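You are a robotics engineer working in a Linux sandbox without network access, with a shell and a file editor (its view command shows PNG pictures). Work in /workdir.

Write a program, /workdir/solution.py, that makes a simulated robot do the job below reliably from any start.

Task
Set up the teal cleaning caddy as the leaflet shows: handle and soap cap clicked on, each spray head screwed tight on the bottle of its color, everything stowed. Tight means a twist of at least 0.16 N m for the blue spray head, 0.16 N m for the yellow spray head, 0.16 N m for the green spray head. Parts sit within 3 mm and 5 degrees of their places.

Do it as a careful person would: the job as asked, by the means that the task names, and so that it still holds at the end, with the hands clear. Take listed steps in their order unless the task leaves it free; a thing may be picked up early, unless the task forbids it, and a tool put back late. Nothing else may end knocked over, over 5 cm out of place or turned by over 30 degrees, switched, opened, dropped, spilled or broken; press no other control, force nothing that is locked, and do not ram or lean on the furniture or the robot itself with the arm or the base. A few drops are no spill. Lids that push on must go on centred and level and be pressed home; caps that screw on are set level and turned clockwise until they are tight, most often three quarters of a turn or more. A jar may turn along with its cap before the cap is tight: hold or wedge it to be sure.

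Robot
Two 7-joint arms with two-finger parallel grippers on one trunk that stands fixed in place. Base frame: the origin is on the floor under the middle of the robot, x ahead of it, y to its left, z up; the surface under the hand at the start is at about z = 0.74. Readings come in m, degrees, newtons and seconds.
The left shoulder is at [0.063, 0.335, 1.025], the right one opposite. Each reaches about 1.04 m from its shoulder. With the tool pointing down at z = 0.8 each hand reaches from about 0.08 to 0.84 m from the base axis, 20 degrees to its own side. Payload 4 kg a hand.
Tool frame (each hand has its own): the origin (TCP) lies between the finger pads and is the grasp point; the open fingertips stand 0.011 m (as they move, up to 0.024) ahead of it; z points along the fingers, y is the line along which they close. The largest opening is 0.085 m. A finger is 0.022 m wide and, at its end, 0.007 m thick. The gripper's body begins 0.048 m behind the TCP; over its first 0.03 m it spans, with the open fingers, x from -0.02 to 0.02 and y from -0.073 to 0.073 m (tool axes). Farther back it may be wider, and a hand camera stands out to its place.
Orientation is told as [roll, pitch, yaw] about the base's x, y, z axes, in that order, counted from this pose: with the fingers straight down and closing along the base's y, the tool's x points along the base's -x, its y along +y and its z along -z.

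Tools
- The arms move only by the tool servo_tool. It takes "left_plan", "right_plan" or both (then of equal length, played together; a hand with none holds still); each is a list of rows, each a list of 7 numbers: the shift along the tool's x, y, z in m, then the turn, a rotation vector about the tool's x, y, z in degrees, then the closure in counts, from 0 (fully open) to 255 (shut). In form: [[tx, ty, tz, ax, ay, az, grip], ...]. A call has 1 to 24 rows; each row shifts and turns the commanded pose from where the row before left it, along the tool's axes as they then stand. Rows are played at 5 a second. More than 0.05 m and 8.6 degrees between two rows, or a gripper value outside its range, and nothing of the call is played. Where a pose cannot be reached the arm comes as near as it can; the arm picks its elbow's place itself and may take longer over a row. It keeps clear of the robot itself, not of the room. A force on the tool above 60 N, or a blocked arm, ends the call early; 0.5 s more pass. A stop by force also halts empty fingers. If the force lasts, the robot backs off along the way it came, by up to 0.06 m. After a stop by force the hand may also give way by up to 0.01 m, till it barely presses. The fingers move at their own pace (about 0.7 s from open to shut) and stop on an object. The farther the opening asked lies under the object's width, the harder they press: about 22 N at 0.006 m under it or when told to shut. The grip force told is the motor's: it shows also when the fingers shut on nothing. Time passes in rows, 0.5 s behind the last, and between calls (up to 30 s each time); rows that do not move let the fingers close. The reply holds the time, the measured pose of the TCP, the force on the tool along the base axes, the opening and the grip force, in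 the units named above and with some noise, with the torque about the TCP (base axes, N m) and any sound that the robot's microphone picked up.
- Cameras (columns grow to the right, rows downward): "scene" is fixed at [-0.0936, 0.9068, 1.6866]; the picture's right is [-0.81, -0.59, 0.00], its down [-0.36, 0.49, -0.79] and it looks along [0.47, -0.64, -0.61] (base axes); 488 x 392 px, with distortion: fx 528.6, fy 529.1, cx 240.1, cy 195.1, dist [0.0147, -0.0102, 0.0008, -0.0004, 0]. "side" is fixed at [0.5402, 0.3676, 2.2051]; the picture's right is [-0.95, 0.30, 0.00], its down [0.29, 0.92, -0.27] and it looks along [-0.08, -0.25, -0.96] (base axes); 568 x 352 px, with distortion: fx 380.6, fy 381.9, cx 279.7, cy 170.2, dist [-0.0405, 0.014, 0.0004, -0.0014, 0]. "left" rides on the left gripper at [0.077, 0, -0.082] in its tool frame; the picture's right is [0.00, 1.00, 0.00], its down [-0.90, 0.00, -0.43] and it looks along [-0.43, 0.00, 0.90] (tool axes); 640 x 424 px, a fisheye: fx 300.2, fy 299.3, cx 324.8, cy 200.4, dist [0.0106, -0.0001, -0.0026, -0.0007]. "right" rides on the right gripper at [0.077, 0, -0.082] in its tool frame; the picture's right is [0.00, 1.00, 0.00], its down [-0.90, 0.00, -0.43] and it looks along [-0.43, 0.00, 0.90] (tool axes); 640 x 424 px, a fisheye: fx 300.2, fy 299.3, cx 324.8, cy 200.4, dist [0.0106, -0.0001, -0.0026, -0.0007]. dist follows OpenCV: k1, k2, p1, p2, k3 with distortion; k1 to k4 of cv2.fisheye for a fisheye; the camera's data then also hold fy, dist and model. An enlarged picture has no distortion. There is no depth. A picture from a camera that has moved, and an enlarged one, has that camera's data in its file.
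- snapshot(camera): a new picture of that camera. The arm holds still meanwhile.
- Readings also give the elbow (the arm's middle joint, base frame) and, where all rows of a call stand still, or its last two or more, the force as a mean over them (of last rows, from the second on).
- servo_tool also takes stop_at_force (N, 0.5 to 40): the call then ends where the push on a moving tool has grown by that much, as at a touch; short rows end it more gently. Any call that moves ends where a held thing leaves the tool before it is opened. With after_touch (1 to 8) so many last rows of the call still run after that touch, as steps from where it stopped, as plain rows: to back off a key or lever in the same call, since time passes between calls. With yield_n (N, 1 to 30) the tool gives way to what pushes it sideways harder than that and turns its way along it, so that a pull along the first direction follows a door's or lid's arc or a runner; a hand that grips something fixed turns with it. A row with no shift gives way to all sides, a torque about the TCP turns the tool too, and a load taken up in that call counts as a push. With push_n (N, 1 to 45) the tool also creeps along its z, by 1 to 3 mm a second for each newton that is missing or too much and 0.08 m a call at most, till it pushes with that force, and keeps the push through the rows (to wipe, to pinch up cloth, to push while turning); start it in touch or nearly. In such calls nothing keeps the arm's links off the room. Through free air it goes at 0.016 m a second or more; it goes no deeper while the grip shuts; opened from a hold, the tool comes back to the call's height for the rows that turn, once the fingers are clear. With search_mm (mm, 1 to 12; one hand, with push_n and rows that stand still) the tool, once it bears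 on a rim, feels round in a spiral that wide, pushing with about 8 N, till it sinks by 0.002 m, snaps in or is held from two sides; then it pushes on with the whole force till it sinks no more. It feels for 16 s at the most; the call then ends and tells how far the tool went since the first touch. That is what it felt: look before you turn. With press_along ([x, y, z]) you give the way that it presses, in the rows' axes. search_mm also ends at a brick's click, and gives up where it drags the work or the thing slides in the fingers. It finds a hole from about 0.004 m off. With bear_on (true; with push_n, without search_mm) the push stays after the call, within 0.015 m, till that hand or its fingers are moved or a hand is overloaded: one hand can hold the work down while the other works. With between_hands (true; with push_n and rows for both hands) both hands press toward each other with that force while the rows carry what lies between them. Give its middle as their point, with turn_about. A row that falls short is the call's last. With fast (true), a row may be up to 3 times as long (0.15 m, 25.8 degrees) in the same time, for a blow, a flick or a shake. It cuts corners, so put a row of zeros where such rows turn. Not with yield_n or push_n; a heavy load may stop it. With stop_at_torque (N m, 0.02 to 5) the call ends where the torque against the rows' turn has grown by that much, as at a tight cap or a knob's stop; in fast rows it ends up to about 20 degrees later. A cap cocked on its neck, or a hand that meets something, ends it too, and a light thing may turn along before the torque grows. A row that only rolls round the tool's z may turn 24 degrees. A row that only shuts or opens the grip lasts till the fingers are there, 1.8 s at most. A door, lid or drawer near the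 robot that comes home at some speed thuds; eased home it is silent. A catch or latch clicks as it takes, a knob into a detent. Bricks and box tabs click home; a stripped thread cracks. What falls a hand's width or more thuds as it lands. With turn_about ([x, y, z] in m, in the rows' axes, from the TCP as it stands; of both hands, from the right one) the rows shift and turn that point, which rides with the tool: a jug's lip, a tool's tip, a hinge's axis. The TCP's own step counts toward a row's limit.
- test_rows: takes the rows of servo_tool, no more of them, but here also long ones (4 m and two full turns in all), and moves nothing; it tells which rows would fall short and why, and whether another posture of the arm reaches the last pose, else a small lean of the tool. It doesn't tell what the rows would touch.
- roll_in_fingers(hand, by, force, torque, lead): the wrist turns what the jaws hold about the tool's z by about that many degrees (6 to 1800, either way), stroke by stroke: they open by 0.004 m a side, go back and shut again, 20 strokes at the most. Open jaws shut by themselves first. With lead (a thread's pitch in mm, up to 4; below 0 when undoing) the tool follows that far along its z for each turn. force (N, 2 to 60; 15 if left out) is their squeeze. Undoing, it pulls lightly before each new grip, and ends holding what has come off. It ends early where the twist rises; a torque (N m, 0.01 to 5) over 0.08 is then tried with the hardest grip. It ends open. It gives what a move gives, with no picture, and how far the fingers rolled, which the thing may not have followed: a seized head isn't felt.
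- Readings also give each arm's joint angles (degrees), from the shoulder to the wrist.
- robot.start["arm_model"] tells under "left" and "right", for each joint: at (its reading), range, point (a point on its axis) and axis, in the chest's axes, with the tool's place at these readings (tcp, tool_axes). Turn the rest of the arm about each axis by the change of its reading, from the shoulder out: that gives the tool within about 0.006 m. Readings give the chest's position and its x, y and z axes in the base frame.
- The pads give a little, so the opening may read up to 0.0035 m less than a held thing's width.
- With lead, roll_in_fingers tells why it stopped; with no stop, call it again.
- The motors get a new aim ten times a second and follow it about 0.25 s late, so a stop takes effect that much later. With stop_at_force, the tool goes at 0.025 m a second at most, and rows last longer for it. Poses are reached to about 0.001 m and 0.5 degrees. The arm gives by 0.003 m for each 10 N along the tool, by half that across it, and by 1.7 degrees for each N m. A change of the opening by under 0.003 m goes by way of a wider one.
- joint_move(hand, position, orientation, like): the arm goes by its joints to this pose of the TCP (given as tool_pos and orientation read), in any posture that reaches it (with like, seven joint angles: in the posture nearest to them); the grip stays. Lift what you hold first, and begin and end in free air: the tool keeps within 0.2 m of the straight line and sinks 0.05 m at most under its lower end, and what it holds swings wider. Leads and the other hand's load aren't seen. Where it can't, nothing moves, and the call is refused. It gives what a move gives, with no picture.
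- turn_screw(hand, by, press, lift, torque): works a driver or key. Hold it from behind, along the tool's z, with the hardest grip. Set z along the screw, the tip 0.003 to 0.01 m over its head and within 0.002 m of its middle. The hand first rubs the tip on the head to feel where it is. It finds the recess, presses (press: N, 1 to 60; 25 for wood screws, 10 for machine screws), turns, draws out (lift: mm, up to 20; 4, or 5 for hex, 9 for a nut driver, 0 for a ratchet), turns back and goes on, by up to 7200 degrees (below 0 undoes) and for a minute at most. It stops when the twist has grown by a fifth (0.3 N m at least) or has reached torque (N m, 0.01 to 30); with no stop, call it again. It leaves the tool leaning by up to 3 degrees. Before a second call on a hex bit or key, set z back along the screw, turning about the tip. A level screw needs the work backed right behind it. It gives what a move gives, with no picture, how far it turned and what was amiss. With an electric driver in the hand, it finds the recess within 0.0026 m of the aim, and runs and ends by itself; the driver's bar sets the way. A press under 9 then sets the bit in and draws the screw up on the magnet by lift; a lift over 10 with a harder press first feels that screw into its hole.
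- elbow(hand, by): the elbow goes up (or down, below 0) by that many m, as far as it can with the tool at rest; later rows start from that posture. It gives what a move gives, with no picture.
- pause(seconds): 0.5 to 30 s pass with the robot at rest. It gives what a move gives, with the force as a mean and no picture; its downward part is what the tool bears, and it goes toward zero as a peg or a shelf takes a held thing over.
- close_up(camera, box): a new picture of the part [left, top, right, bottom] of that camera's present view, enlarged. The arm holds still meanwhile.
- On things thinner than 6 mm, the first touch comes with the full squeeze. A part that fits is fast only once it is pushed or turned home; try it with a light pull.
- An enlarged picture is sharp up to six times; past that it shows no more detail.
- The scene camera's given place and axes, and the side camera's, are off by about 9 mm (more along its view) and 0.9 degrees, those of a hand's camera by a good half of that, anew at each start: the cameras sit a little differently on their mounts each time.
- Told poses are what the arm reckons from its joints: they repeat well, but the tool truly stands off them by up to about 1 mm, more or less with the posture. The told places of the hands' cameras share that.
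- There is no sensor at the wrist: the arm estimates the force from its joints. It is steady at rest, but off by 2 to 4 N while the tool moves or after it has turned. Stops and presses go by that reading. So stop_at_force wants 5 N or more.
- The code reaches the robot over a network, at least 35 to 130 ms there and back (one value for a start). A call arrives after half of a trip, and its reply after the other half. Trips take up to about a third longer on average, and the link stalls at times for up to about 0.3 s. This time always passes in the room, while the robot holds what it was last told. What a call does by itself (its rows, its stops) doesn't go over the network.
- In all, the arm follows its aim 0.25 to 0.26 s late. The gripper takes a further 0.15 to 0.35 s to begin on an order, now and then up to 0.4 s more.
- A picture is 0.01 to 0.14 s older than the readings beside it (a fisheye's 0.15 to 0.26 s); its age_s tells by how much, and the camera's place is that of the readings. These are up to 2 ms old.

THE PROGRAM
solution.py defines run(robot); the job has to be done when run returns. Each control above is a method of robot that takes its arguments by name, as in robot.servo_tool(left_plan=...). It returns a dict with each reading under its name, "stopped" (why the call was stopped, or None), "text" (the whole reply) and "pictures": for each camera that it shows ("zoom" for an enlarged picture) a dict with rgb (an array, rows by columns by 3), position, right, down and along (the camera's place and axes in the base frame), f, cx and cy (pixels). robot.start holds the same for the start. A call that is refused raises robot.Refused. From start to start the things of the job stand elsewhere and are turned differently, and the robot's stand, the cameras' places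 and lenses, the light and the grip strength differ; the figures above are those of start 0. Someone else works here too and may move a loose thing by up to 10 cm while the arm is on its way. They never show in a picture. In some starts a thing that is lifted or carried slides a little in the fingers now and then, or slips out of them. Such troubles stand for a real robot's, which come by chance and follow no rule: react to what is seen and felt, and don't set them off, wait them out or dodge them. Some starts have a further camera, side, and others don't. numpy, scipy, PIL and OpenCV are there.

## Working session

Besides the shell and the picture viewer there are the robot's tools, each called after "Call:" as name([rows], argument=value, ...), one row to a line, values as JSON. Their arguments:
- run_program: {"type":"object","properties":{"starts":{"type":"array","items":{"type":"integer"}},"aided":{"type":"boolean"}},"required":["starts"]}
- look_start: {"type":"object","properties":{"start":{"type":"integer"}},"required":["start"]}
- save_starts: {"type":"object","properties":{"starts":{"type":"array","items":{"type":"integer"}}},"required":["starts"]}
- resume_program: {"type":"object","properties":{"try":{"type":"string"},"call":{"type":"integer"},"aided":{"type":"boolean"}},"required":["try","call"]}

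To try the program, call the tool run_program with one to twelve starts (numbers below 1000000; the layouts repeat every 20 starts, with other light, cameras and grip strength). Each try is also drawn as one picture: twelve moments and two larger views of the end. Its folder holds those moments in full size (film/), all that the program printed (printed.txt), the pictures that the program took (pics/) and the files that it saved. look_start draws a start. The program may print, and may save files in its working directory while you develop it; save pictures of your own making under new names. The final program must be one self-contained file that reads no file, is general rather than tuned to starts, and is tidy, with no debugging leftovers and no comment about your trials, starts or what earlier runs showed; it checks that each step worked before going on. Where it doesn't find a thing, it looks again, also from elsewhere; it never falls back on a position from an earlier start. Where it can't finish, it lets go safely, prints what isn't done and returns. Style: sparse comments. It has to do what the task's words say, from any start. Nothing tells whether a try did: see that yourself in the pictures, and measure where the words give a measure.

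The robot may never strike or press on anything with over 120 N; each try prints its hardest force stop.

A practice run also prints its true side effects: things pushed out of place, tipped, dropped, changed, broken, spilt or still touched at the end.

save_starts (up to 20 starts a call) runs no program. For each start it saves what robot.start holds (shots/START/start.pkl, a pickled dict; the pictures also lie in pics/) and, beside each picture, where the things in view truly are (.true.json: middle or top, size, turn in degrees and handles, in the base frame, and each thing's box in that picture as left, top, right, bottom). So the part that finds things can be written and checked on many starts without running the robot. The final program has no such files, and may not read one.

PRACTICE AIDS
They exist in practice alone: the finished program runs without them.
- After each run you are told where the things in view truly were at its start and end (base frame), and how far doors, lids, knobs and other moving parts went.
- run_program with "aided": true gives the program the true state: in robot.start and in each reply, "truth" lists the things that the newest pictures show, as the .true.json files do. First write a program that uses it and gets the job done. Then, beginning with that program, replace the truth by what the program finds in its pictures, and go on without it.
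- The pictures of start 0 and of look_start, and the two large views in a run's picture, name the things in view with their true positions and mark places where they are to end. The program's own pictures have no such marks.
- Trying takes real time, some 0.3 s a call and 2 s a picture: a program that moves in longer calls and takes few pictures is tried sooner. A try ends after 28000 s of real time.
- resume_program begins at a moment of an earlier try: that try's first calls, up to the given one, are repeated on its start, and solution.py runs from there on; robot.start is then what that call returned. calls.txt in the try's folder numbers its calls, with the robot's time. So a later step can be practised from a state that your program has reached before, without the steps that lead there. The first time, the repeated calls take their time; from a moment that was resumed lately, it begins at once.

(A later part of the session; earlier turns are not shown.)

```bash
cd /workdir && wc -l src/*.py && cat build.sh && ls dev runs
```

```text
  317 src/a_shapes.py
  383 src/b_vision.py
  167 src/c_hand.py
  209 src/d_plan.py
   80 src/e_scene.py
  305 src/f_job.py
  113 src/z_debug.py
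 1574 total
#!/bin/sh
# build.sh [extra files]: solution.py = src/[a-x]_*.py + extras
cd /workdir; cat src/[a-x]_*.py "$@" > solution.py; python3 -m py_compile solution.py && wc -l solution.py
dev:
_r.py
cal.pkl
e1.py
e2.py
e3.py
e4.py
fing.py
geo.py
geo2.pkl
geo5.pkl
geo5.py
last.sh
lay.py
lib0.py
lib1.py
m_right.png
m_scene.png
mont.py
off.py
p1.py
p2.py
prof.py
prof2.py
q1.py
q2.py
rect.py
resume.py
rv.py
sheet.py
t.png
t1.py
t10.py
t11.py
t12.py
t13.py
t2.py
t3.py
t4.py
t5.py
t6.py
t7.py
t8.py
t9.py
tones.pkl
x1.py

runs:
002_start0
003_start0
003_start1
003_start10
003_start11
003_start2
003_start3
003_start4
003_start5
003_start6
003_start7
003_start8
003_start9
004_start0
005_start2
006_start2
007_start2
008_start2
009_start2
010_start2
011_start2
012_start2
013_start2
014_start5
015_start5
016_start20
016_start21
016_start22
016_start23
016_start24
016_start25
016_start27
016_start28
016_start29
016_start31
016_start32
016_start36
017_start40
017_start42
017_start43
017_start46
017_start47
017_start48
017_start50
017_start53
017_start54
017_start55
017_start56
017_start58
018_start43
018_start48
019_start2
020_start2
021_start2
022_start2
023_start2
024_start2
```

```bash
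cd /workdir && cat src/a_shapes.py src/b_vision.py
```

```text
"""Sets up the cleaning caddy as its leaflet shows.

Everything on the table is modelled as a few convex, coloured pieces. The same models serve to find
things in the hand cameras' pictures, to measure them, and to keep the hands and their loads clear.
"""
import collections
import functools
import itertools

import cv2
import numpy as np
from scipy.spatial import ConvexHull
from scipy.spatial.transform import Rotation

TABLE = 0.74
UP = np.array([0.0, 0.0, 1.0])
norm, inv = np.linalg.norm, np.linalg.inv


# ---------------------------------------------------------------- poses (4 x 4, metres and degrees)

def frame(position=(0, 0, 0), turn=(0, 0, 0)):
    pose = np.eye(4)
    pose[:3, :3] = Rotation.from_rotvec(turn, degrees=True).as_matrix()
    pose[:3, 3] = position
    return pose


def spin(angle):
    return frame(turn=(0, 0, angle))


def raised(pose, by):
    return frame(UP * by) @ pose


def turned(pose, turn, about):
    return frame(about, turn) @ frame(-np.asarray(about)) @ pose


def carry(pose, points):
    return points @ pose[:3, :3].T + pose[:3, 3]


def turn_of(pose):
    return Rotation.from_matrix(pose[:3, :3]).as_rotvec(degrees=True)


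def unit(v):
    return v / (norm(v, axis=-1, keepdims=True) + 1e-12)


def bearing_of(v):
    return np.degrees(np.arctan2(v[1], v[0]))


def angle_between(a, b):
    return np.degrees(np.arccos(np.clip(unit(a) @ unit(b), -1, 1)))


def wrap(angle):
    return (angle + 180) % 360 - 180


def lean_and_yaw(pose):
    lean = unit(np.cross(UP, pose[:3, 2])) * angle_between(pose[:3, 2], UP)
    return lean, bearing_of((frame(turn=-lean) @ pose)[:, 0])


def gap(a, b):
    return norm(a[:3, 3] - b[:3, 3]), norm(turn_of(inv(a) @ b))


DOWN = frame(turn=(0, 180, 0))


# ---------------------------------------------------------------- shapes (given in mm)

def lathe(*rings, at=(0, 0), sides=28):
    around = np.linspace(0, 2 * np.pi, sides, endpoint=False)
    return [(at[0] + r * np.cos(a), at[1] + r * np.sin(a), z) for z, r in rings for a in around]


def block(x, y, z, bevel=0):
    spans = [(-s, s) if np.isscalar(s) else s for s in (x, y, z)]
    inset = [[(lo + bevel * (i != k), hi - bevel * (i != k)) for i, (lo, hi) in enumerate(spans)] for k in range(3)]
    return list({corner for box in inset for corner in itertools.product(*box)})


def plate(half, *outline):
    return [(x, y, z) for x, z in outline for y in (-half, half)]


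def mirrored(corners, axis=0):
    return [tuple(-v if i == axis else v for i, v in enumerate(c)) for c in corners]


class Piece:
    """A convex piece. A rough one hides and blocks things, but its outline isn't measured."""

    def __init__(self, colour, corners, rough=False):
        self.colour, self.rough = colour, rough
        self.corners = np.array(corners, float) / 1000
        self.hull = ConvexHull(self.corners)
        planes = np.unique(self.hull.equations.round(7), axis=0)
        self.normals, self.offsets = planes[:, :3], planes[:, 3]
        self.low, self.high = self.corners.min(0), self.corners.max(0)

    def distance(self, points):
        return (points @ self.normals.T + self.offsets).max(1)

    def hit(self, origin, rays):
        slope = rays @ self.normals.T
        with np.errstate(divide="ignore", invalid="ignore"):
            along = -(self.normals @ origin + self.offsets) / slope
        enter = np.where(slope < 0, along, 0).max(1)
        leave = np.where(slope > 0, along, np.inf).min(1)
        return np.where(enter < leave, enter, np.inf)

    def scatter(self, spacing, rng):
        facets = self.corners[self.hull.simplices]
        area = norm(np.cross(facets[:, 1] - facets[:, 0], facets[:, 2] - facets[:, 0]), axis=1) / 2
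        pick = rng.choice(len(area), int(area.sum() / spacing ** 2) + 60, p=area / area.sum())
        return np.einsum("ij,ijk->ik", rng.dirichlet([1, 1, 1], len(pick)), facets[pick]), self.hull.equations[pick, :3]


class Shape:
    """Pieces, and points spread over their outside. The shape repeats after a turn by repeat degrees about
    its z (0 if it is round). Marks are the rims of dark openings in a level face."""

    def __init__(self, *pieces, repeat=0, spacing=0.004, marks=None, flat=False):
        self.pieces, self.repeat, self.marks, self.flat = pieces, repeat, marks, flat
        self.corners = np.concatenate([p.corners for p in pieces])
        self.middle = (self.corners.min(0) + self.corners.max(0)) / 2
        self.radius = norm(self.corners - self.middle, axis=1).max()
        self.top = self.corners[:, 2].max()
        rng = np.random.default_rng(0)
        points, normals = zip(*[p.scatter(spacing, rng) for p in pieces])
        owner = np.concatenate([np.full(len(p), i) for i, p in enumerate(points)])
        points, normals = np.concatenate(points), np.concatenate(normals)
        outside = rng.permutation(np.flatnonzero(self.distance(points + 0.001 * normals) > 0.0003))
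        self.points, self.normals, self.owner = points[outside], normals[outside], owner[outside]
        self.skin = np.concatenate([self.points, self.corners])
        colours = np.array([p.colour for p in pieces])[self.owner]
        self.patches = {c: np.flatnonzero(colours == c) for c in sorted(set(colours) - {"any"})}

    def distance(self, points):
        return np.min([p.distance(points) for p in self.pieces], axis=0)


ROUND_WELLS = {"blue bottle": (-82, 47, 28), "yellow bottle": (0, 47, 28), "green bottle": (82, 47, 28),
               "soap": (16, -50, 19.5), "bag roll": (63, -50, 18.5), "brush": (108, -50, 15.5)}
SQUARE_WELLS = {"dryer box": (-90, -50, 36.5, 16.5), "eraser": (-30, -50, 13.5, 26.5), "handle": (0, 0, 131, 3.4)}
DECK, FLOOR = 0.040, 0.004


def well_rims():
    """Points on the wells' rims, and the way from each into its well."""
    points, inward = [], []
    for x, y, r in ROUND_WELLS.values():
        for a in np.linspace(0, 2 * np.pi, int(r * 1.4), endpoint=False):
            points.append((x + r * np.cos(a), y + r * np.sin(a)))
            inward.append((-np.cos(a), -np.sin(a), 0))
    for x, y, w, h in SQUARE_WELLS.values():
        for nx, ny in ((0, 1), (0, -1), (1, 0), (-1, 0)):
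            for t in np.linspace(-0.85, 0.85, int((w if ny else h) / 3.5)):
                points.append((x + w * (nx + abs(ny) * t), y + h * (ny + abs(nx) * t)))
                inward.append((-nx, -ny, 0))
    return np.c_[np.array(points) / 1000, np.full(len(points), DECK)], np.array(inward)


def caddy_shape():
    side = block(125, (87, 90), (50, 60), 1) + block(125, (86, 89), (0, 5), 1)
    end = block((132, 135), 80, (50, 60), 1) + block((131, 134), 80, (0, 5), 1)
    posts = [Piece("teal", lathe((0, 6), (60, 6), at=(x, y), sides=8), True) for x in (-128, 128) for y in (-83, 83)]
    walls = [Piece("teal", c) for c in (side, mirrored(side, 1), end, mirrored(end))]
    return Shape(*walls, *posts, Piece("teal", block(132, 87, (0, 39.9))), repeat=360, spacing=0.008,
                 marks=well_rims())


def handle_shape():
    foot = plate(2, (129, 0), (131, 5), (131, 56), (128, 60), (75, 98))
    neck = plate(2, (75, 98), (69, 106), (67, 114))
    post = plate(2, (44, 114), (67, 114), (62, 148), (58, 156), (48, 161), (44, 161))
    return Shape(Piece("teal", foot + mirrored(foot)), Piece("teal", neck + mirrored(neck)), Piece("teal", post),
                 Piece("teal", mirrored(post)), Piece("teal", block(48, 7, (142, 161), 2.5)), repeat=180,
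                 spacing=0.006, flat=True)


def bottle_shape(colour):
    return Shape(Piece("white", lathe((0, 24), (2, 26), (40, 26))), Piece(colour, lathe((40, 26.3), (53.5, 26.3))),
                 Piece("white", lathe((53.5, 26.3), (72.7, 26.3))), Piece(colour, lathe((72.7, 26.3), (86.3, 26.3))),
                 Piece("white", lathe((86.3, 26), (93, 26), (101, 23.5), (118, 13.5))),
                 Piece("white", lathe((118, 13.5), (136, 13.5))))


def head_shape(colour):
    """The origin is the middle of the collar's lower rim; the nozzle points along -x."""
    hood = plate(9.7, (-41, 38), (-41, 55), (-38, 56), (3, 59.8), (24, 57.2), (27, 54.5), (26, 51), (14, 35), (-16, 35))
    hood += plate(8.3, (-38, 57.3), (3, 61), (23, 58.5))
    return Shape(Piece(colour, lathe((0, 17), (17, 17), (19, 15))),
                 Piece(colour, plate(9.7, (-13, 19), (13, 19), (14, 35), (-16, 35))), Piece(colour, hood),
                 Piece("white", block((-53, -41), 6.5, (40, 53), 1.5)),
                 Piece("white", plate(5.5, (-34, 37), (-25, 37), (-29, 10), (-39, -12), (-43, -11)), True),
                 Piece("any", lathe((0, 2), sides=6) + lathe((-100, 2), at=(-6, 0), sides=6), True), repeat=360)


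def stand_shape():
    post = block(15, (109, 125), (0, 120))
    return Shape(*[Piece("wood", c, True) for c in (block(45, 125, (0, 8)), block(20, 125, (112, 119.5)), post,
                                                    mirrored(post, 1))], spacing=0.012)


def leaflet_shape():
    """A leaning board on a prop. It is known by its white foot and the bare table around that."""
    def board(low, high):
        return [(x, -94 + 0.466 * z + d, z) for x in (-210, 210) for z in (low, high) for d in (0, 4)]

    beside = block((215, 265), (-110, -40), (0, 0.1))
    bare = [Piece("table", c, True) for c in (block(210, (-112, -97), (0, 0.1)), beside, mirrored(beside))]
    return Shape(Piece("white", board(0, 80)), Piece("any", board(80, 265) + block(205, (-85, 96), (0, 1)), True),
                 *bare, repeat=360, spacing=0.012, flat=True)


COLOURS = ("blue", "yellow", "green")
SHAPES = {
    "caddy": caddy_shape(),
    "leaflet": leaflet_shape(),
    "handle": handle_shape(),
    **{f"{c} head": head_shape(c) for c in COLOURS},
    **{f"{c} bottle": bottle_shape(c) for c in COLOURS},
    "dryer box": Shape(Piece("purple", block(35, 15, (0, 100), 0.4)), repeat=180),
    "soap": Shape(Piece("orange", lathe((0, 16), (2, 18), (29, 18))), Piece("cream", lathe((29, 18.3), (69, 18.3))),
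                  Piece("orange", lathe((69, 18), (76, 18), (81, 16), (90, 9))),
                  Piece("orange", lathe((90, 9), (101, 9), (102, 8)))),
    "bag roll": Shape(Piece("black", lathe((0, 14.5), (2.5, 17), (31, 17))),
                      Piece("white", lathe((31, 17.3), (62, 17.3))),
                      Piece("black", lathe((62, 16.8), (92, 16.8), (95, 14)))),
    "eraser": Shape(Piece("white", block(12, 25, (0, 95), 1.7)), repeat=180),
    "brush": Shape(Piece("wood", lathe((0, 12.5), (2, 14), (38, 14), (52, 11))),
                   Piece("wood", lathe((52, 11), (66, 17), (76, 17))),
                   Piece("bristle", lathe((76, 15), (98, 17.2)), True)),
    "soap cap": Shape(Piece("brown", lathe((0, 13), (18.5, 13), (20, 11.5))), spacing=0.0025),
    "stand": stand_shape(),
    "holder": Shape(Piece("wood", block(80, 32, (0, 5.5)), True), Piece("wood", block(80, 14, (0, 36)), True),
                    spacing=0.012),
}


def finger_reach(width):
    """How far the fingertips stand ahead of the TCP."""
    return np.sqrt(0.0575 ** 2 - (width / 2 - 0.0055) ** 2) - 0.033


@functools.lru_cache(maxsize=None)
def gripper_shape(opening, whole=True):
    """The hand in its tool frame, open by that many mm: the whole of it, or what its own camera sees."""
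    h, tip = opening / 2, 1000 * finger_reach(opening / 1000)
    corner = [(6 + 5 * np.sin(a), 5 - 5 * np.cos(a)) for a in np.linspace(0, np.pi / 2, 5)] + [(11, 37)]
    pad = [(x, y, tip - behind) for y in (h, h + 7) for w, behind in corner for x in (-w, w)]
    back = block(7, (h + 7, h + 7.5), (tip - 6, tip - 5)) + block(7, (h + 3, h + 17), (tip - 38, tip - 37))
    knuckle = block(14, (h + 1, h + 18), (tip - 40, tip - 38)) + block(10, (h + 22, h + 32), (tip - 56, tip - 45))
    link = block(20, (h + 2, h + 14), (tip - 50, tip - 39)) + block(20, (7, 20), (-82, -72))
    outer = block(10, (h + 20, h + 32), (tip - 56, tip - 50)) + block(10, (30, 62 + h / 7), (-92, -62 - h / 2))
    finger = [(pad, False), (back, True), (knuckle, True), (link, True), (outer, True)]
    body = [block(20, 38, (-80, -63)) + block(37, 42, (-140, -85)), lathe((-140, 46), (-340, 46), sides=10),
            block((78, 104), 19, (-116, -86)), block((40, 85), 14, (-150, -110))]
    return Shape(*[Piece("black", c, rough) for corners, rough in finger for c in (corners, mirrored(corners, 1))],
                 *[Piece("black", c, True) for c in (body if whole else body[:1])], spacing=0.007)


class Thing:
    def __init__(self, name, pose, shape=None):
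        self.name, self.pose, self.shape = name, pose, shape or SHAPES[name]

    @property
    def place(self):
        return self.pose[:3, 3]

    @property
    def middle(self):
        return carry(self.pose, self.shape.middle)

    @property
    def tilt(self):
        return angle_between(self.pose[:3, 2], UP)


def cast(origin, targets, things):
    """The first piece on each ray from origin through targets, with its distance and its thing."""
    rays = unit(targets - origin)
    depth = np.full(len(rays), np.inf)
    pieces, owners = np.full(len(rays), None), np.full(len(rays), None)
    for thing in things:
        to = thing.middle - origin
        near = np.flatnonzero(norm(to - np.maximum(rays @ to, 0)[:, None] * rays, axis=1) < thing.shape.radius)
        if len(near):
            start, local = carry(inv(thing.pose), origin), rays[near] @ thing.pose[:3, :3]
            for piece in thing.shape.pieces:
                along = piece.hit(start, local)
                first = along < depth[near]
                depth[near[first]], pieces[near[first]], owners[near[first]] = along[first], piece, thing
    return depth, pieces, owners


def clearance(points, things, enough):
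    """The least distance from the points to the things and to the table, up to enough."""
    least = min(enough, points[:, 2].min() - TABLE)
    for thing in things:
        near = points[norm(points - thing.middle, axis=1) < thing.shape.radius + enough]
        if len(near):
            near = carry(inv(thing.pose), near)
            for piece in thing.shape.pieces:
                close = near[((near > piece.low - enough) & (near < piece.high + enough)).all(1)]
                if len(close):
                    least = min(least, piece.distance(close).min())
    return least


# ---------------------------------------------------------------- pictures

CAMERA = np.array([0.077, 0.0, -0.082])
LENS = frame(CAMERA, (0, -25.5, 0)) @ spin(90)
MOUNT_SLACK = (0.005, 0.005, 0.005, 0.4, 0.4, 0.4)
TONE_AXES = np.array([[1 / 3, 1 / 3, 1 / 3], [1, -1, 0], [0, 1, -1]], np.float32)
TONE_SLACK = np.array([0.15, 0.04, 0.04], np.float32)
TONES = {  # ranges of lightness, red over green and green over blue, as logarithms relative to the table
    "table": ((-0.4, 0.4), (-0.015, 0.015), (-0.03, 0.03)),
    "teal": ((-1.4, 0.0), (-1.6, -0.42), (-0.24, -0.08)),
    "blue": ((-1.1, 0.0), (-0.8, -0.25), (-0.9, -0.42)),
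    "yellow": ((-0.9, 0.2), (0.0, 0.17), (0.45, 1.8)),
    "green": ((-1.2, 0.1), (-0.9, -0.3), (0.18, 0.9)),
< truncated lines 333-447 >
..., _ = cast(eye, np.r_[points - step, points + 1.5 * step], scene)
    keep = np.array([within is own and (beyond is None or beyond.colour not in (own.colour, "any"))
                     for own, within, beyond in zip(sources, hits, hits[len(points):])])
    if thing.shape.marks:  # at a graze the glossy walls mirror the table
        keep &= norm(points - eye, axis=1) - depth[:len(points)] < 5 * norm(step, axis=1)
    points, outward, colours = points[keep], outward[keep], np.array([s.colour for s in sources])[keep]
    if thing.shape.marks:
        rim, inward = carry(thing.pose, thing.shape.marks[0]), thing.shape.marks[1] @ thing.pose[:3, :3].T
        depth, _, owners = cast(eye, np.r_[rim - 0.001 * inward, rim + 0.002 * inward], scene)
        free = ((owners == thing) & (depth > np.tile(norm(rim - eye, axis=1), 2) - 0.003)).reshape(2, -1).all(0)
        keep = free & ((unit(eye - rim) * inward).sum(1) < 0.03)
        points = np.r_[points, rim[keep]]
        outward = np.r_[outward, side_of(rim - eye, np.cross(inward, thing.pose[:3, 2]), inward)[keep]]
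        colours = np.r_[colours, ["rim"] * keep.sum()]
    return points, outward, colours


def side_of(rays, tangents, toward):
    n = unit(np.cross(rays, tangents))
    return n * np.sign((n * toward).sum(1))[:, None]


def edges(view, thing, others, span):
    """Seeks the outline's edges within span pixels. Gives the points, how many pixels each edge lies
    outside its point, how clear it is, and the pixels that it moves for each metre of the point.
    Pixels count less close up, where the models are coarser than the picture."""
    points, outward, colours = outline(view, thing, others)
    spots = view.project(points)
    keep = view.framed(spots, 4)
    if keep.sum() < 8:
        return np.zeros((0, 3)), np.zeros(0), np.zeros(0), np.zeros((0, 3))
    points, outward, colours, spots = points[keep], outward[keep], colours[keep], spots[keep]
    tangent = unit(view.project(points + 1e-5 * np.cross(outward, unit(points - view.camera[:3, 3]))) - spots)
    across = tangent[:, ::-1] * (1, -1)
    gain = ((view.project(points + 1e-5 * outward) - spots) * across).sum(1) / 1e-5
    across *= np.sign(gain)[:, None]
    steps = np.arange(-span - 6, span + 6.1, 0.5)
    lines = spots[:, None] + steps[:, None] * across[:, None]
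    shades = sum(view.sample(view.image, lines + t * tangent[:, None]) for t in (-0.8, 0, 0.8)) / 3 / view.hand.table
    change = np.zeros(lines.shape[:2])
    change[:, 1:-1] = norm((shades[:, 2:] - shades[:, :-2]) @ TONE_AXES.T * (0.5, 1, 1), axis=2)
    fitting = (np.roll(shades, 2, 1).sum(2) > np.roll(shades, -2, 1).sum(2)).astype(float)
    for colour in set(colours) - {"rim"}:
        like = view.sample(view.likeness(colour), lines[colours == colour])
        within = np.maximum(np.roll(like, 3, 1), np.roll(like, 5, 1))
        fitting[colours == colour] = within * (1 - 0.9 * np.minimum(np.roll(like, -3, 1), np.roll(like, -5, 1)))
    peak = (change >= np.roll(change, 1, 1)) & (change >= np.roll(change, -1, 1))
    clear = change ** 2 / (change ** 2 + 0.025 ** 2) * (0.15 + 0.85 * fitting)
    rows, centre = np.arange(len(points)), np.zeros(len(points))
    if span > 3:
        shifts = np.array([s for s in itertools.product(np.arange(-span, span + 0.1), repeat=2) if norm(s) <= span])
        ridge = cv2.GaussianBlur(clear * peak * (1 + change), (9, 1), 2)
        votes = ridge[rows, np.rint(2 * (shifts @ across.T - steps[0])).astype(int)].mean(1)
        centre = across @ shifts[np.argmax(votes * (1 - 0.1 * (norm(shifts, axis=1) / span) ** 2))]
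    apart = abs(steps - centre[:, None])
    merit = clear * peak * np.sqrt(change) * np.exp(-0.5 * (apart / min(span, 2.5)) ** 2) * (apart < 3.4)
    best = merit.argmax(1).clip(1, len(steps) - 2)
    a, b, c = (change[rows, best + k] for k in (-1, 0, 1))
    offsets = steps[best] + 0.25 * np.clip((a - c) / np.minimum(a - 2 * b + c, -1e-9), -1, 1)
    doubt = np.hypot(1, 0.0004 * gain)
    return points, offsets / doubt, clear[rows, best] * (merit[rows, best] > 0), outward * (abs(gain) / doubt)[:, None]


def adjust(views, loose, fixed, spans=(7, 3, 2, 2), hands=()):
    """Fits the models to the edges. loose maps each thing to a frame and how far it may shift (m) and turn
    (degrees) in it. The camera mounts of the given hands are fitted too, held by their finger pads."""
    frames = [pivot for pivot, _ in loose.values()]
    spread = np.concatenate([s for _, s in loose.values()] + [MOUNT_SLACK for _ in hands])
    total = np.zeros(len(spread))

    def levers(pivot, points, gain):
        return np.c_[gain @ pivot[:3, :3], np.radians(np.cross(points - pivot[:3, 3], gain) @ pivot[:3, :3])]

    for span in spans:
        rows, offsets, weights = [], [], []
        for view in views:
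            for k, thing in enumerate([*loose, *([view.gripper] if hands else [])]):
                own = thing is view.gripper
                others = [] if own else [t for t in (*loose, *fixed) if t is not thing]
                points, offset, clear, gain = edges(view, thing, others, span * (3 if own and span > 3 else 1))
                row = np.zeros((len(points), len(total)))
                if not own:
                    row[:, 6 * k:6 * k + 6] = levers(frames[k], points, gain)
                if view.hand in hands:
                    m = 6 * (len(loose) + hands.index(view.hand))
                    row[:, m:m + 6] = -levers(view.tool @ frame(CAMERA), points, gain)
                rows.append(row * spread)
                offsets.append(offset)
                weights.append(clear / (0.2 ** 2 * (len(points) + 30)))
        rows, offsets, weights = map(np.concatenate, (rows, offsets, weights))
        step = np.zeros(len(total))
        for scale in np.geomspace(2 * span, max(0.4, span / 5), 6):
            weighted = rows.T * (weights / (1 + ((offsets - rows @ step) / scale) ** 2))
            step = np.linalg.solve(weighted @ rows + np.eye(len(total)), weighted @ offsets - total)
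        total += step
        moves = [frame(s[:3], s[3:]) for s in (step * spread).reshape(-1, 6)]
        for thing, pivot, move in zip(loose, frames, moves):
            thing.pose = pivot @ move @ inv(pivot) @ thing.pose
        for hand, move in zip(hands, moves[len(loose):]):
            hand.mount = frame(CAMERA) @ move @ frame(-CAMERA) @ hand.mount


def find_mount(views):
    """A first measure of a camera's mount, from where the open fingers show in its pictures."""
    view, light = views[0], np.max([v.tone[..., 0] for v in views], axis=0)
    points, outward, _ = outline(view, view.gripper, [])
    shifts = np.array(list(itertools.product(np.linspace(-0.021, 0.021, 29), repeat=3)))
    moved = points[::2] - (shifts @ view.tool[:3, :3].T)[:, None]
    within, beyond = (view.sample(light, view.project(moved + k * outward[::2])) for k in (-0.0012, 0.0012))
    view.hand.mount = frame(shifts[np.clip(beyond - within, -0.6, 0.6).mean(1).argmax()])
    adjust(views, {}, [], (3, 3, 2), [view.hand])


def match(shape, poses, views, masks, count, lenient=False):
    """How well the pictures' colours fit the shape at each of the poses; if lenient, only those that show."""
    turns, shifts = poses[:, :3, :3].transpose(0, 2, 1).astype(np.float32), poses[:, None, :3, 3].astype(np.float32)
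    scores, shares = [], []
    for colour, patch in shape.patches.items():
        patch = patch[:max(5, count // len(shape.patches))]
        points = shape.points[patch].astype(np.float32) @ turns + shifts
        normals = shape.normals[patch].astype(np.float32) @ turns
        sums = np.zeros((2, 2, len(poses)))
        for view, mask in zip(views, masks):
            back = view.camera[:3, 3].astype(np.float32) - points
            distance = np.sqrt(np.einsum("ijk,ijk->ij", back, back))
            facing = np.einsum("ijk,ijk->ij", back, normals) / distance
            probes = [(0, facing > 0.15)] + ([(1, abs(facing) < 0.3)] if count > 20 and not shape.flat else [])
            for beside, used in probes:
                which, far = np.nonzero(used)[0], distance[used]
                pixels = view.project(points[used] + normals[used] * (beside * (0.004 + 0.008 * far[:, None])))
                framed = view.framed(pixels)
                u, v = (pixels[framed] + 0.5).astype(int).T
                weight = mask[colour][v, u] * np.minimum(0.4 / far[framed], 1) ** 2
                if lenient and not beside:
                    weight *= np.minimum(2 * facing[used][framed], 1) ** 3
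                for total, values in zip(sums[beside], (weight * view.likeness(colour)[v, u], weight)):
                    total += np.bincount(which[framed], values, len(poses))
        within, around = sums[:, 0] / (sums[:, 1] + (0.004 if lenient else 0.04) * len(patch))
        scores.append(0.03 + within * (1 - 0.8 * around))
        shares.append(sums[0, 1] / len(patch) * len(shape.patches[colour]) ** 0.5 + 1e-6 if lenient else 1)
    return np.exp(np.average(np.log(scores), 0, shares))


def hiding(view, thing, others):
    """Those of the others that stand between the camera and a good part of the thing."""
    points = carry(thing.pose, thing.shape.points[:60])
    eye = view.camera[:3, 3]
    depth, _, owners = cast(eye, points, others)
    ahead = owners[depth < norm(points - eye, axis=1) - 0.002]
    return [t for t in others if (ahead == t).sum() > 3]


def support(thing, views, others, lenient=True):
    """How well the pictures bear the thing out where it is thought to be, from 0 to 1, and on how many points."""
    found = count = 0
    for view in views:
        _, offset, clear, _ = edges(view, thing, others, 2)
        found, count = found + (np.minimum(2 * clear, 1) * np.exp(-(offset / 1.1) ** 2)).sum(), count + len(offset)
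    masks = [view.witness(thing.shape.patches, hiding(view, thing, others)) for view in views]
    colours, share = match(thing.shape, thing.pose[None], views, masks, 300, lenient)[0], 0.25 if lenient else 0.5
    return (found / (count + 15)) ** (1 - share) * colours ** share, count


def resting(thing):
    """The freedom of a thing that rests on something level."""
    turn = 10 if thing.shape.repeat or thing.tilt > 20 else 0.01
    return frame(thing.place), (0.01, 0.01, 0.0005, 0.1, 0.1, turn)


def placed(stance, spots):
    poses = np.tile(np.eye(4), (len(spots), 1, 1))
    poses[:, :3, :3] = Rotation.from_rotvec(spots[:, 2:] * UP, degrees=True).as_matrix()
    poses[:, :2, 3] = spots[:, :2]
    return poses @ stance


def search(name, stance, area, views, others, tries=10):
    """Seeks a thing in the area (x from, x to, y from, y to). Gives the best find and its support."""
    shape = SHAPES[name]
    step = np.clip(shape.radius / 9, 0.005, 0.014)
    repeat = shape.repeat if stance[2, 2] > 0.9 else 360
    yaws = np.arange(-120, -59, 5) if name == "leaflet" else np.arange(0, repeat, 15) if repeat else [0]
    grid = np.array(np.meshgrid(np.arange(*area[:2], step), np.arange(*area[2:], step))).reshape(2, -1).T
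    for other in others:
        middles = np.c_[grid, np.full(len(grid), carry(stance, shape.middle)[2])]
        grid = grid[other.shape.distance(carry(inv(other.pose), middles)) > 0.005 if other.name != "stand" else ...]
    spots = np.c_[np.repeat(grid, len(yaws), axis=0), np.tile(yaws, len(grid))]
    masks = [view.witness(shape.patches, others) for view in views]

    def best(spots, count, keep):
        scores = np.concatenate([match(shape, placed(stance, spots[i:i + 5000]), views, masks, count)
                                 for i in range(0, len(spots), 5000)])
        order = np.argsort(-scores)[:keep]
        return spots[order], scores[order]

    finds = [(None, 0)]
    if not len(spots):
        return finds[0]
    for count, keep in ((np.clip(2500000 // len(spots), 12, 60), 4000), (75, 700), (200, 400)):
        spots, scores = best(spots, count, keep)
    rng, top = np.random.default_rng(0), scores[0]
    for attempt in range(tries):
        if not len(spots) or scores[0] < max(0.5 * top, 0.1) or (attempt > 1 and max(s for _, s in finds) > 0.62):
            break
        spot = spots[0]
        for width in (1, 0.5, 0.25):
            nearby = spot + rng.normal(size=(60, 3)) * (step, step, 10 * bool(repeat)) * width
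            spot = best(np.r_[[spot], nearby], 240, 1)[0][0]
        for flip in (0, 180) if name == "caddy" else (0,):
            thing = Thing(name, frame((*spot[:2], 0), (0, 0, spot[2] + flip)) @ stance)
            adjust(views, {thing: resting(thing)}, others, (8, 4, 3, 2))
            finds.append((thing, support(thing, views, others, False)[0]))
        turn = abs((spots[:, 2] - spots[0, 2] + repeat / 2) % max(repeat, 1) - repeat / 2)
        apart = (norm(spots[:, :2] - spots[0, :2], axis=1) > 3 * step) | (turn > 25)
        spots, scores = spots[apart], scores[apart]
    search.all = finds[1:]
    return max(finds, key=lambda find: find[1])


def fit_held(load, pads, view, others):
    """Measures a held thing, which may have slid or turned between the pads. Gives its support."""
    def refined(pose, freedom):
        twin = Thing(load.name, pose)
        adjust([view], {twin: (pads, freedom)}, others)
        return support(twin, [view], others)[0], twin.pose

    score, pose = refined(load.pose, (0.001, 0.0002, 0.001, 0.3, 2, 0.3))
    if score < 0.55:
        slides = itertools.product(np.linspace(-0.012, 0.012, 9), np.linspace(-0.009, 0.021, 11), range(-48, 49, 4))
        poses = pads @ np.array([frame((x, 0, z), (0, turn, 0)) for x, z, turn in slides]) @ inv(pads) @ load.pose
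        scores = match(load.shape, poses, [view], [view.witness(load.shape.patches, [])], 200, True)
        finds = [refined(poses[i], (0.004, 0.0002, 0.004, 0.3, 5, 0.3)) for i in np.argsort(-scores)[:12:2]]
        better = max(finds, key=lambda find: find[0])
        if better[0] > score + 0.08:
            score, pose = better
    load.pose = pose
    return score


def find_table(views):
    """The table's top, as a thin slab."""
    cell, origin = 0.01, np.array([0.1, -1.1])
    grid = np.stack(np.meshgrid(np.arange(120), np.arange(220)), -1) * cell + origin
    points = np.concatenate([grid, np.full(grid.shape[:2] + (1,), TABLE)], -1)
    seen = total = 0
    for view in views:
        pixels = view.project(points)
        weight = view.framed(pixels) * (1 - view.sample(view.covered(view.gripper).astype(np.float32), pixels))
        weight /= norm(points - view.camera[:3, 3], axis=2) ** 2
        seen, total = seen + weight * view.sample(view.likeness("table"), pixels), total + weight
    mask = cv2.morphologyEx((seen > 0.55 * total + 0.2).astype(np.uint8), cv2.MORPH_OPEN, np.ones((5, 5), np.uint8))
    corners = cv2.boxPoints(cv2.minAreaRect(cv2.findNonZero(mask))) * cell + origin
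    slab = Piece("any", [(1000 * x, 1000 * y, z) for x, y in corners for z in (-1, 0)], True)
    return Thing("table", frame(UP * TABLE), Shape(slab, spacing=0.03))
```

```bash
cd /workdir && sed -n 1,135p src/b_vision.py
```

```text
# ---------------------------------------------------------------- pictures

CAMERA = np.array([0.077, 0.0, -0.082])
LENS = frame(CAMERA, (0, -25.5, 0)) @ spin(90)
MOUNT_SLACK = (0.005, 0.005, 0.005, 0.4, 0.4, 0.4)
TONE_AXES = np.array([[1 / 3, 1 / 3, 1 / 3], [1, -1, 0], [0, 1, -1]], np.float32)
TONE_SLACK = np.array([0.15, 0.04, 0.04], np.float32)
TONES = {  # ranges of lightness, red over green and green over blue, as logarithms relative to the table
    "table": ((-0.4, 0.4), (-0.015, 0.015), (-0.03, 0.03)),
    "teal": ((-1.4, 0.0), (-1.6, -0.42), (-0.24, -0.08)),
    "blue": ((-1.1, 0.0), (-0.8, -0.25), (-0.9, -0.42)),
    "yellow": ((-0.9, 0.2), (0.0, 0.17), (0.45, 1.8)),
    "green": ((-1.2, 0.1), (-0.9, -0.3), (0.18, 0.9)),
    "purple": ((-0.8, 0.3), (0.0, 0.2), (-0.75, -0.33)),
    "orange": ((-1.1, 0.0), (0.24, 0.5), (0.22, 0.8)),
    "cream": ((-0.5, 0.2), (-0.05, 0.03), (0.09, 0.2)),
    "bristle": ((-0.8, 0.15), (-0.04, 0.03), (0.1, 0.27)),
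    "wood": ((-0.9, -0.15), (0.08, 0.15), (0.1, 0.21)),
    "white": ((-0.35, 0.8), (-0.17, -0.06), (-0.21, -0.08)),
    "black": ((-3.0, -0.75), (-0.17, -0.03), (-0.21, -0.02)),
    "brown": ((-1.6, -0.45), (0.01, 0.11), (-0.15, 0.03)),
}
ROOM_COLOURS = ("white", "black", "brown", "wood")


class View:
    """One picture of a hand's camera. The mount is the camera's correction, in the tool frame."""

    def __init__(self, picture, hand):
        self.lens, self.hand, self.tool = picture, hand, hand.pose.copy()
        self.gripper = Thing("gripper", self.tool, gripper_shape(round(hand.width * 1000), False))
        self.image = cv2.GaussianBlur(picture["rgb"].astype(np.float32), (0, 0), 0.7)
        self.maps, self.off_table = {}, np.zeros(self.image.shape[:2], bool)
        if hand.table is None:
            hand.table = self.table_colour()
        self.tone = np.log((self.image + 10) / hand.table) @ TONE_AXES.T

    def table_colour(self):
        x, y = np.meshgrid(np.arange(0.35, 0.8, 0.012), np.arange(-0.6, 0.6, 0.012))
        spots = self.project(np.c_[x.ravel(), y.ravel(), np.full(x.size, TABLE)])
        seen = np.log(self.sample(self.image, spots[self.framed(spots)]) + 10)
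        usual = np.median(seen, axis=0)
        for share in (0.5, 0.25):
            usual = np.median(seen[np.argsort(norm(seen - usual, axis=1))[:int(len(seen) * share) + 1]], axis=0)
        return np.exp(usual)

    @property
    def camera(self):
        return self.tool @ self.hand.mount @ LENS

    def project(self, points):
        local = carry(inv(self.camera).astype(points.dtype), points)
        x, y, z = local[..., 0], local[..., 1], local[..., 2]
        r = np.hypot(x, y) + 1e-9
        angle = np.arctan2(r, z)
        a2 = np.minimum(angle * angle, 2)
        k1, k2, k3, k4 = map(float, self.lens["dist"])
        scale = angle * (1 + a2 * (k1 + a2 * (k2 + a2 * (k3 + a2 * k4)))) / r
        return np.stack([self.lens["f"] * scale * x + self.lens["cx"], self.lens["fy"] * scale * y + self.lens["cy"]], -1)

    def framed(self, spots, margin=2):
        height, width = self.image.shape[:2]
        u, v = spots[..., 0], spots[..., 1]
        within = (u - self.lens["cx"]) ** 2 + (v - self.lens["cy"]) ** 2 < (1.11 * self.lens["f"] - margin) ** 2
        return within & (u > margin) & (v > margin) & (u < width - 1 - margin) & (v < height - 1 - margin)

    @staticmethod
    def sample(image, spots):
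        grid = spots.astype(np.float32).reshape(len(spots), -1, 2)
        values = cv2.remap(image, grid[..., 0], grid[..., 1], cv2.INTER_LINEAR, borderMode=cv2.BORDER_REPLICATE)
        return values.reshape(spots.shape[:-1] + image.shape[2:])

    def likeness(self, colour):
        """For each pixel, how well it has that colour, from 0 to 1."""
        if colour not in self.maps:
            low, high = np.array(TONES[colour], np.float32).T
            off = np.maximum(low - self.tone, self.tone - high).clip(0) / TONE_SLACK
            self.maps[colour] = np.exp(-0.5 * (off * off).sum(-1)).astype(np.float32)
        return self.maps[colour]

    def covered(self, thing):
        mask = np.zeros(self.image.shape[:2], np.uint8)
        eye = self.camera
        for i, piece in enumerate(thing.shape.pieces):
            points = carry(thing.pose, np.r_[piece.corners, thing.shape.points[thing.shape.owner == i]])
            points = points[unit(points - eye[:3, 3]) @ eye[:3, 2] > 0.25]
            if len(points) > 2 and piece.colour != "table":
                cv2.fillConvexPoly(mask, cv2.convexHull(self.project(points).round().astype(np.int32)), 1)
        return cv2.dilate(mask, np.ones((3, 3), np.uint8)).astype(bool)

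    def witness(self, colours, things):
        """For each colour, how much each pixel counts. Where a known thing shows, only a colour that it
        hasn't tells anything: that something stands before it."""
        weights = {colour: (~self.covered(self.gripper)).astype(np.float32) for colour in colours}
        for mask, own in [(self.off_table, ROOM_COLOURS)] + [(self.covered(t), t.shape.patches) for t in things]:
            for colour, weight in weights.items():
                weight[mask] *= 0 if colour in own else self.likeness(colour)[mask]
        return weights


def outline(view, thing, others):
    """Points on the thing's visible colour edges, the way out of each, and the colour within."""
    eye = view.camera[:3, 3]
    scene = [thing, *others] + ([] if thing is view.gripper else [view.gripper])
    points, outward, sources = [], [], []
    for piece in thing.shape.pieces:
        corners = carry(thing.pose, piece.corners)
        ahead = unit(corners.mean(0) - eye)
        rays = corners - eye
        if piece.rough or (rays @ ahead).min() < 0.01:
            continue
        across = unit(np.cross(ahead, (0.31, 0.53, 0.79)))
        flat = rays @ np.c_[across, np.cross(ahead, across)] / (rays @ ahead)[:, None]
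        ring = cv2.convexHull(flat.astype(np.float32), returnPoints=False).ravel()
        ring = np.r_[ring, ring[0]]
        run = np.r_[0, np.cumsum(norm(np.diff(flat[ring], axis=0), axis=1))]
        at = np.arange(0.003, run[-1], max(2.5 / view.lens["f"], run[-1] / 120))
        i = np.searchsorted(run, at) - 1
        a, b = corners[ring[i]], corners[ring[i + 1]]
        p = a + (b - a) * ((at - run[i]) / (run[i + 1] - run[i]))[:, None]
        points.append(p)
        outward.append(side_of(p - eye, b - a, p - corners.mean(0)))
        sources += [piece] * len(p)
    if not points:
        return np.zeros((0, 3)), np.zeros((0, 3)), np.array([])
    points, outward = np.concatenate(points), np.concatenate(outward)
    step = outward * (1.2 / view.lens["f"] * norm(points - eye, axis=1))[:, None]
    depth, hits, _ = cast(eye, np.r_[points - step, points + 1.5 * step], scene)
    keep = np.array([within is own and (beyond is None or beyond.colour not in (own.colour, "any"))
                     for own, within, beyond in zip(sources, hits, hits[len(points):])])
    if thing.shape.marks:  # at a graze the glossy walls mirror the table
        keep &= norm(points - eye, axis=1) - depth[:len(points)] < 5 * norm(step, axis=1)
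    points, outward, colours = points[keep], outward[keep], np.array([s.colour for s in sources])[keep]
```

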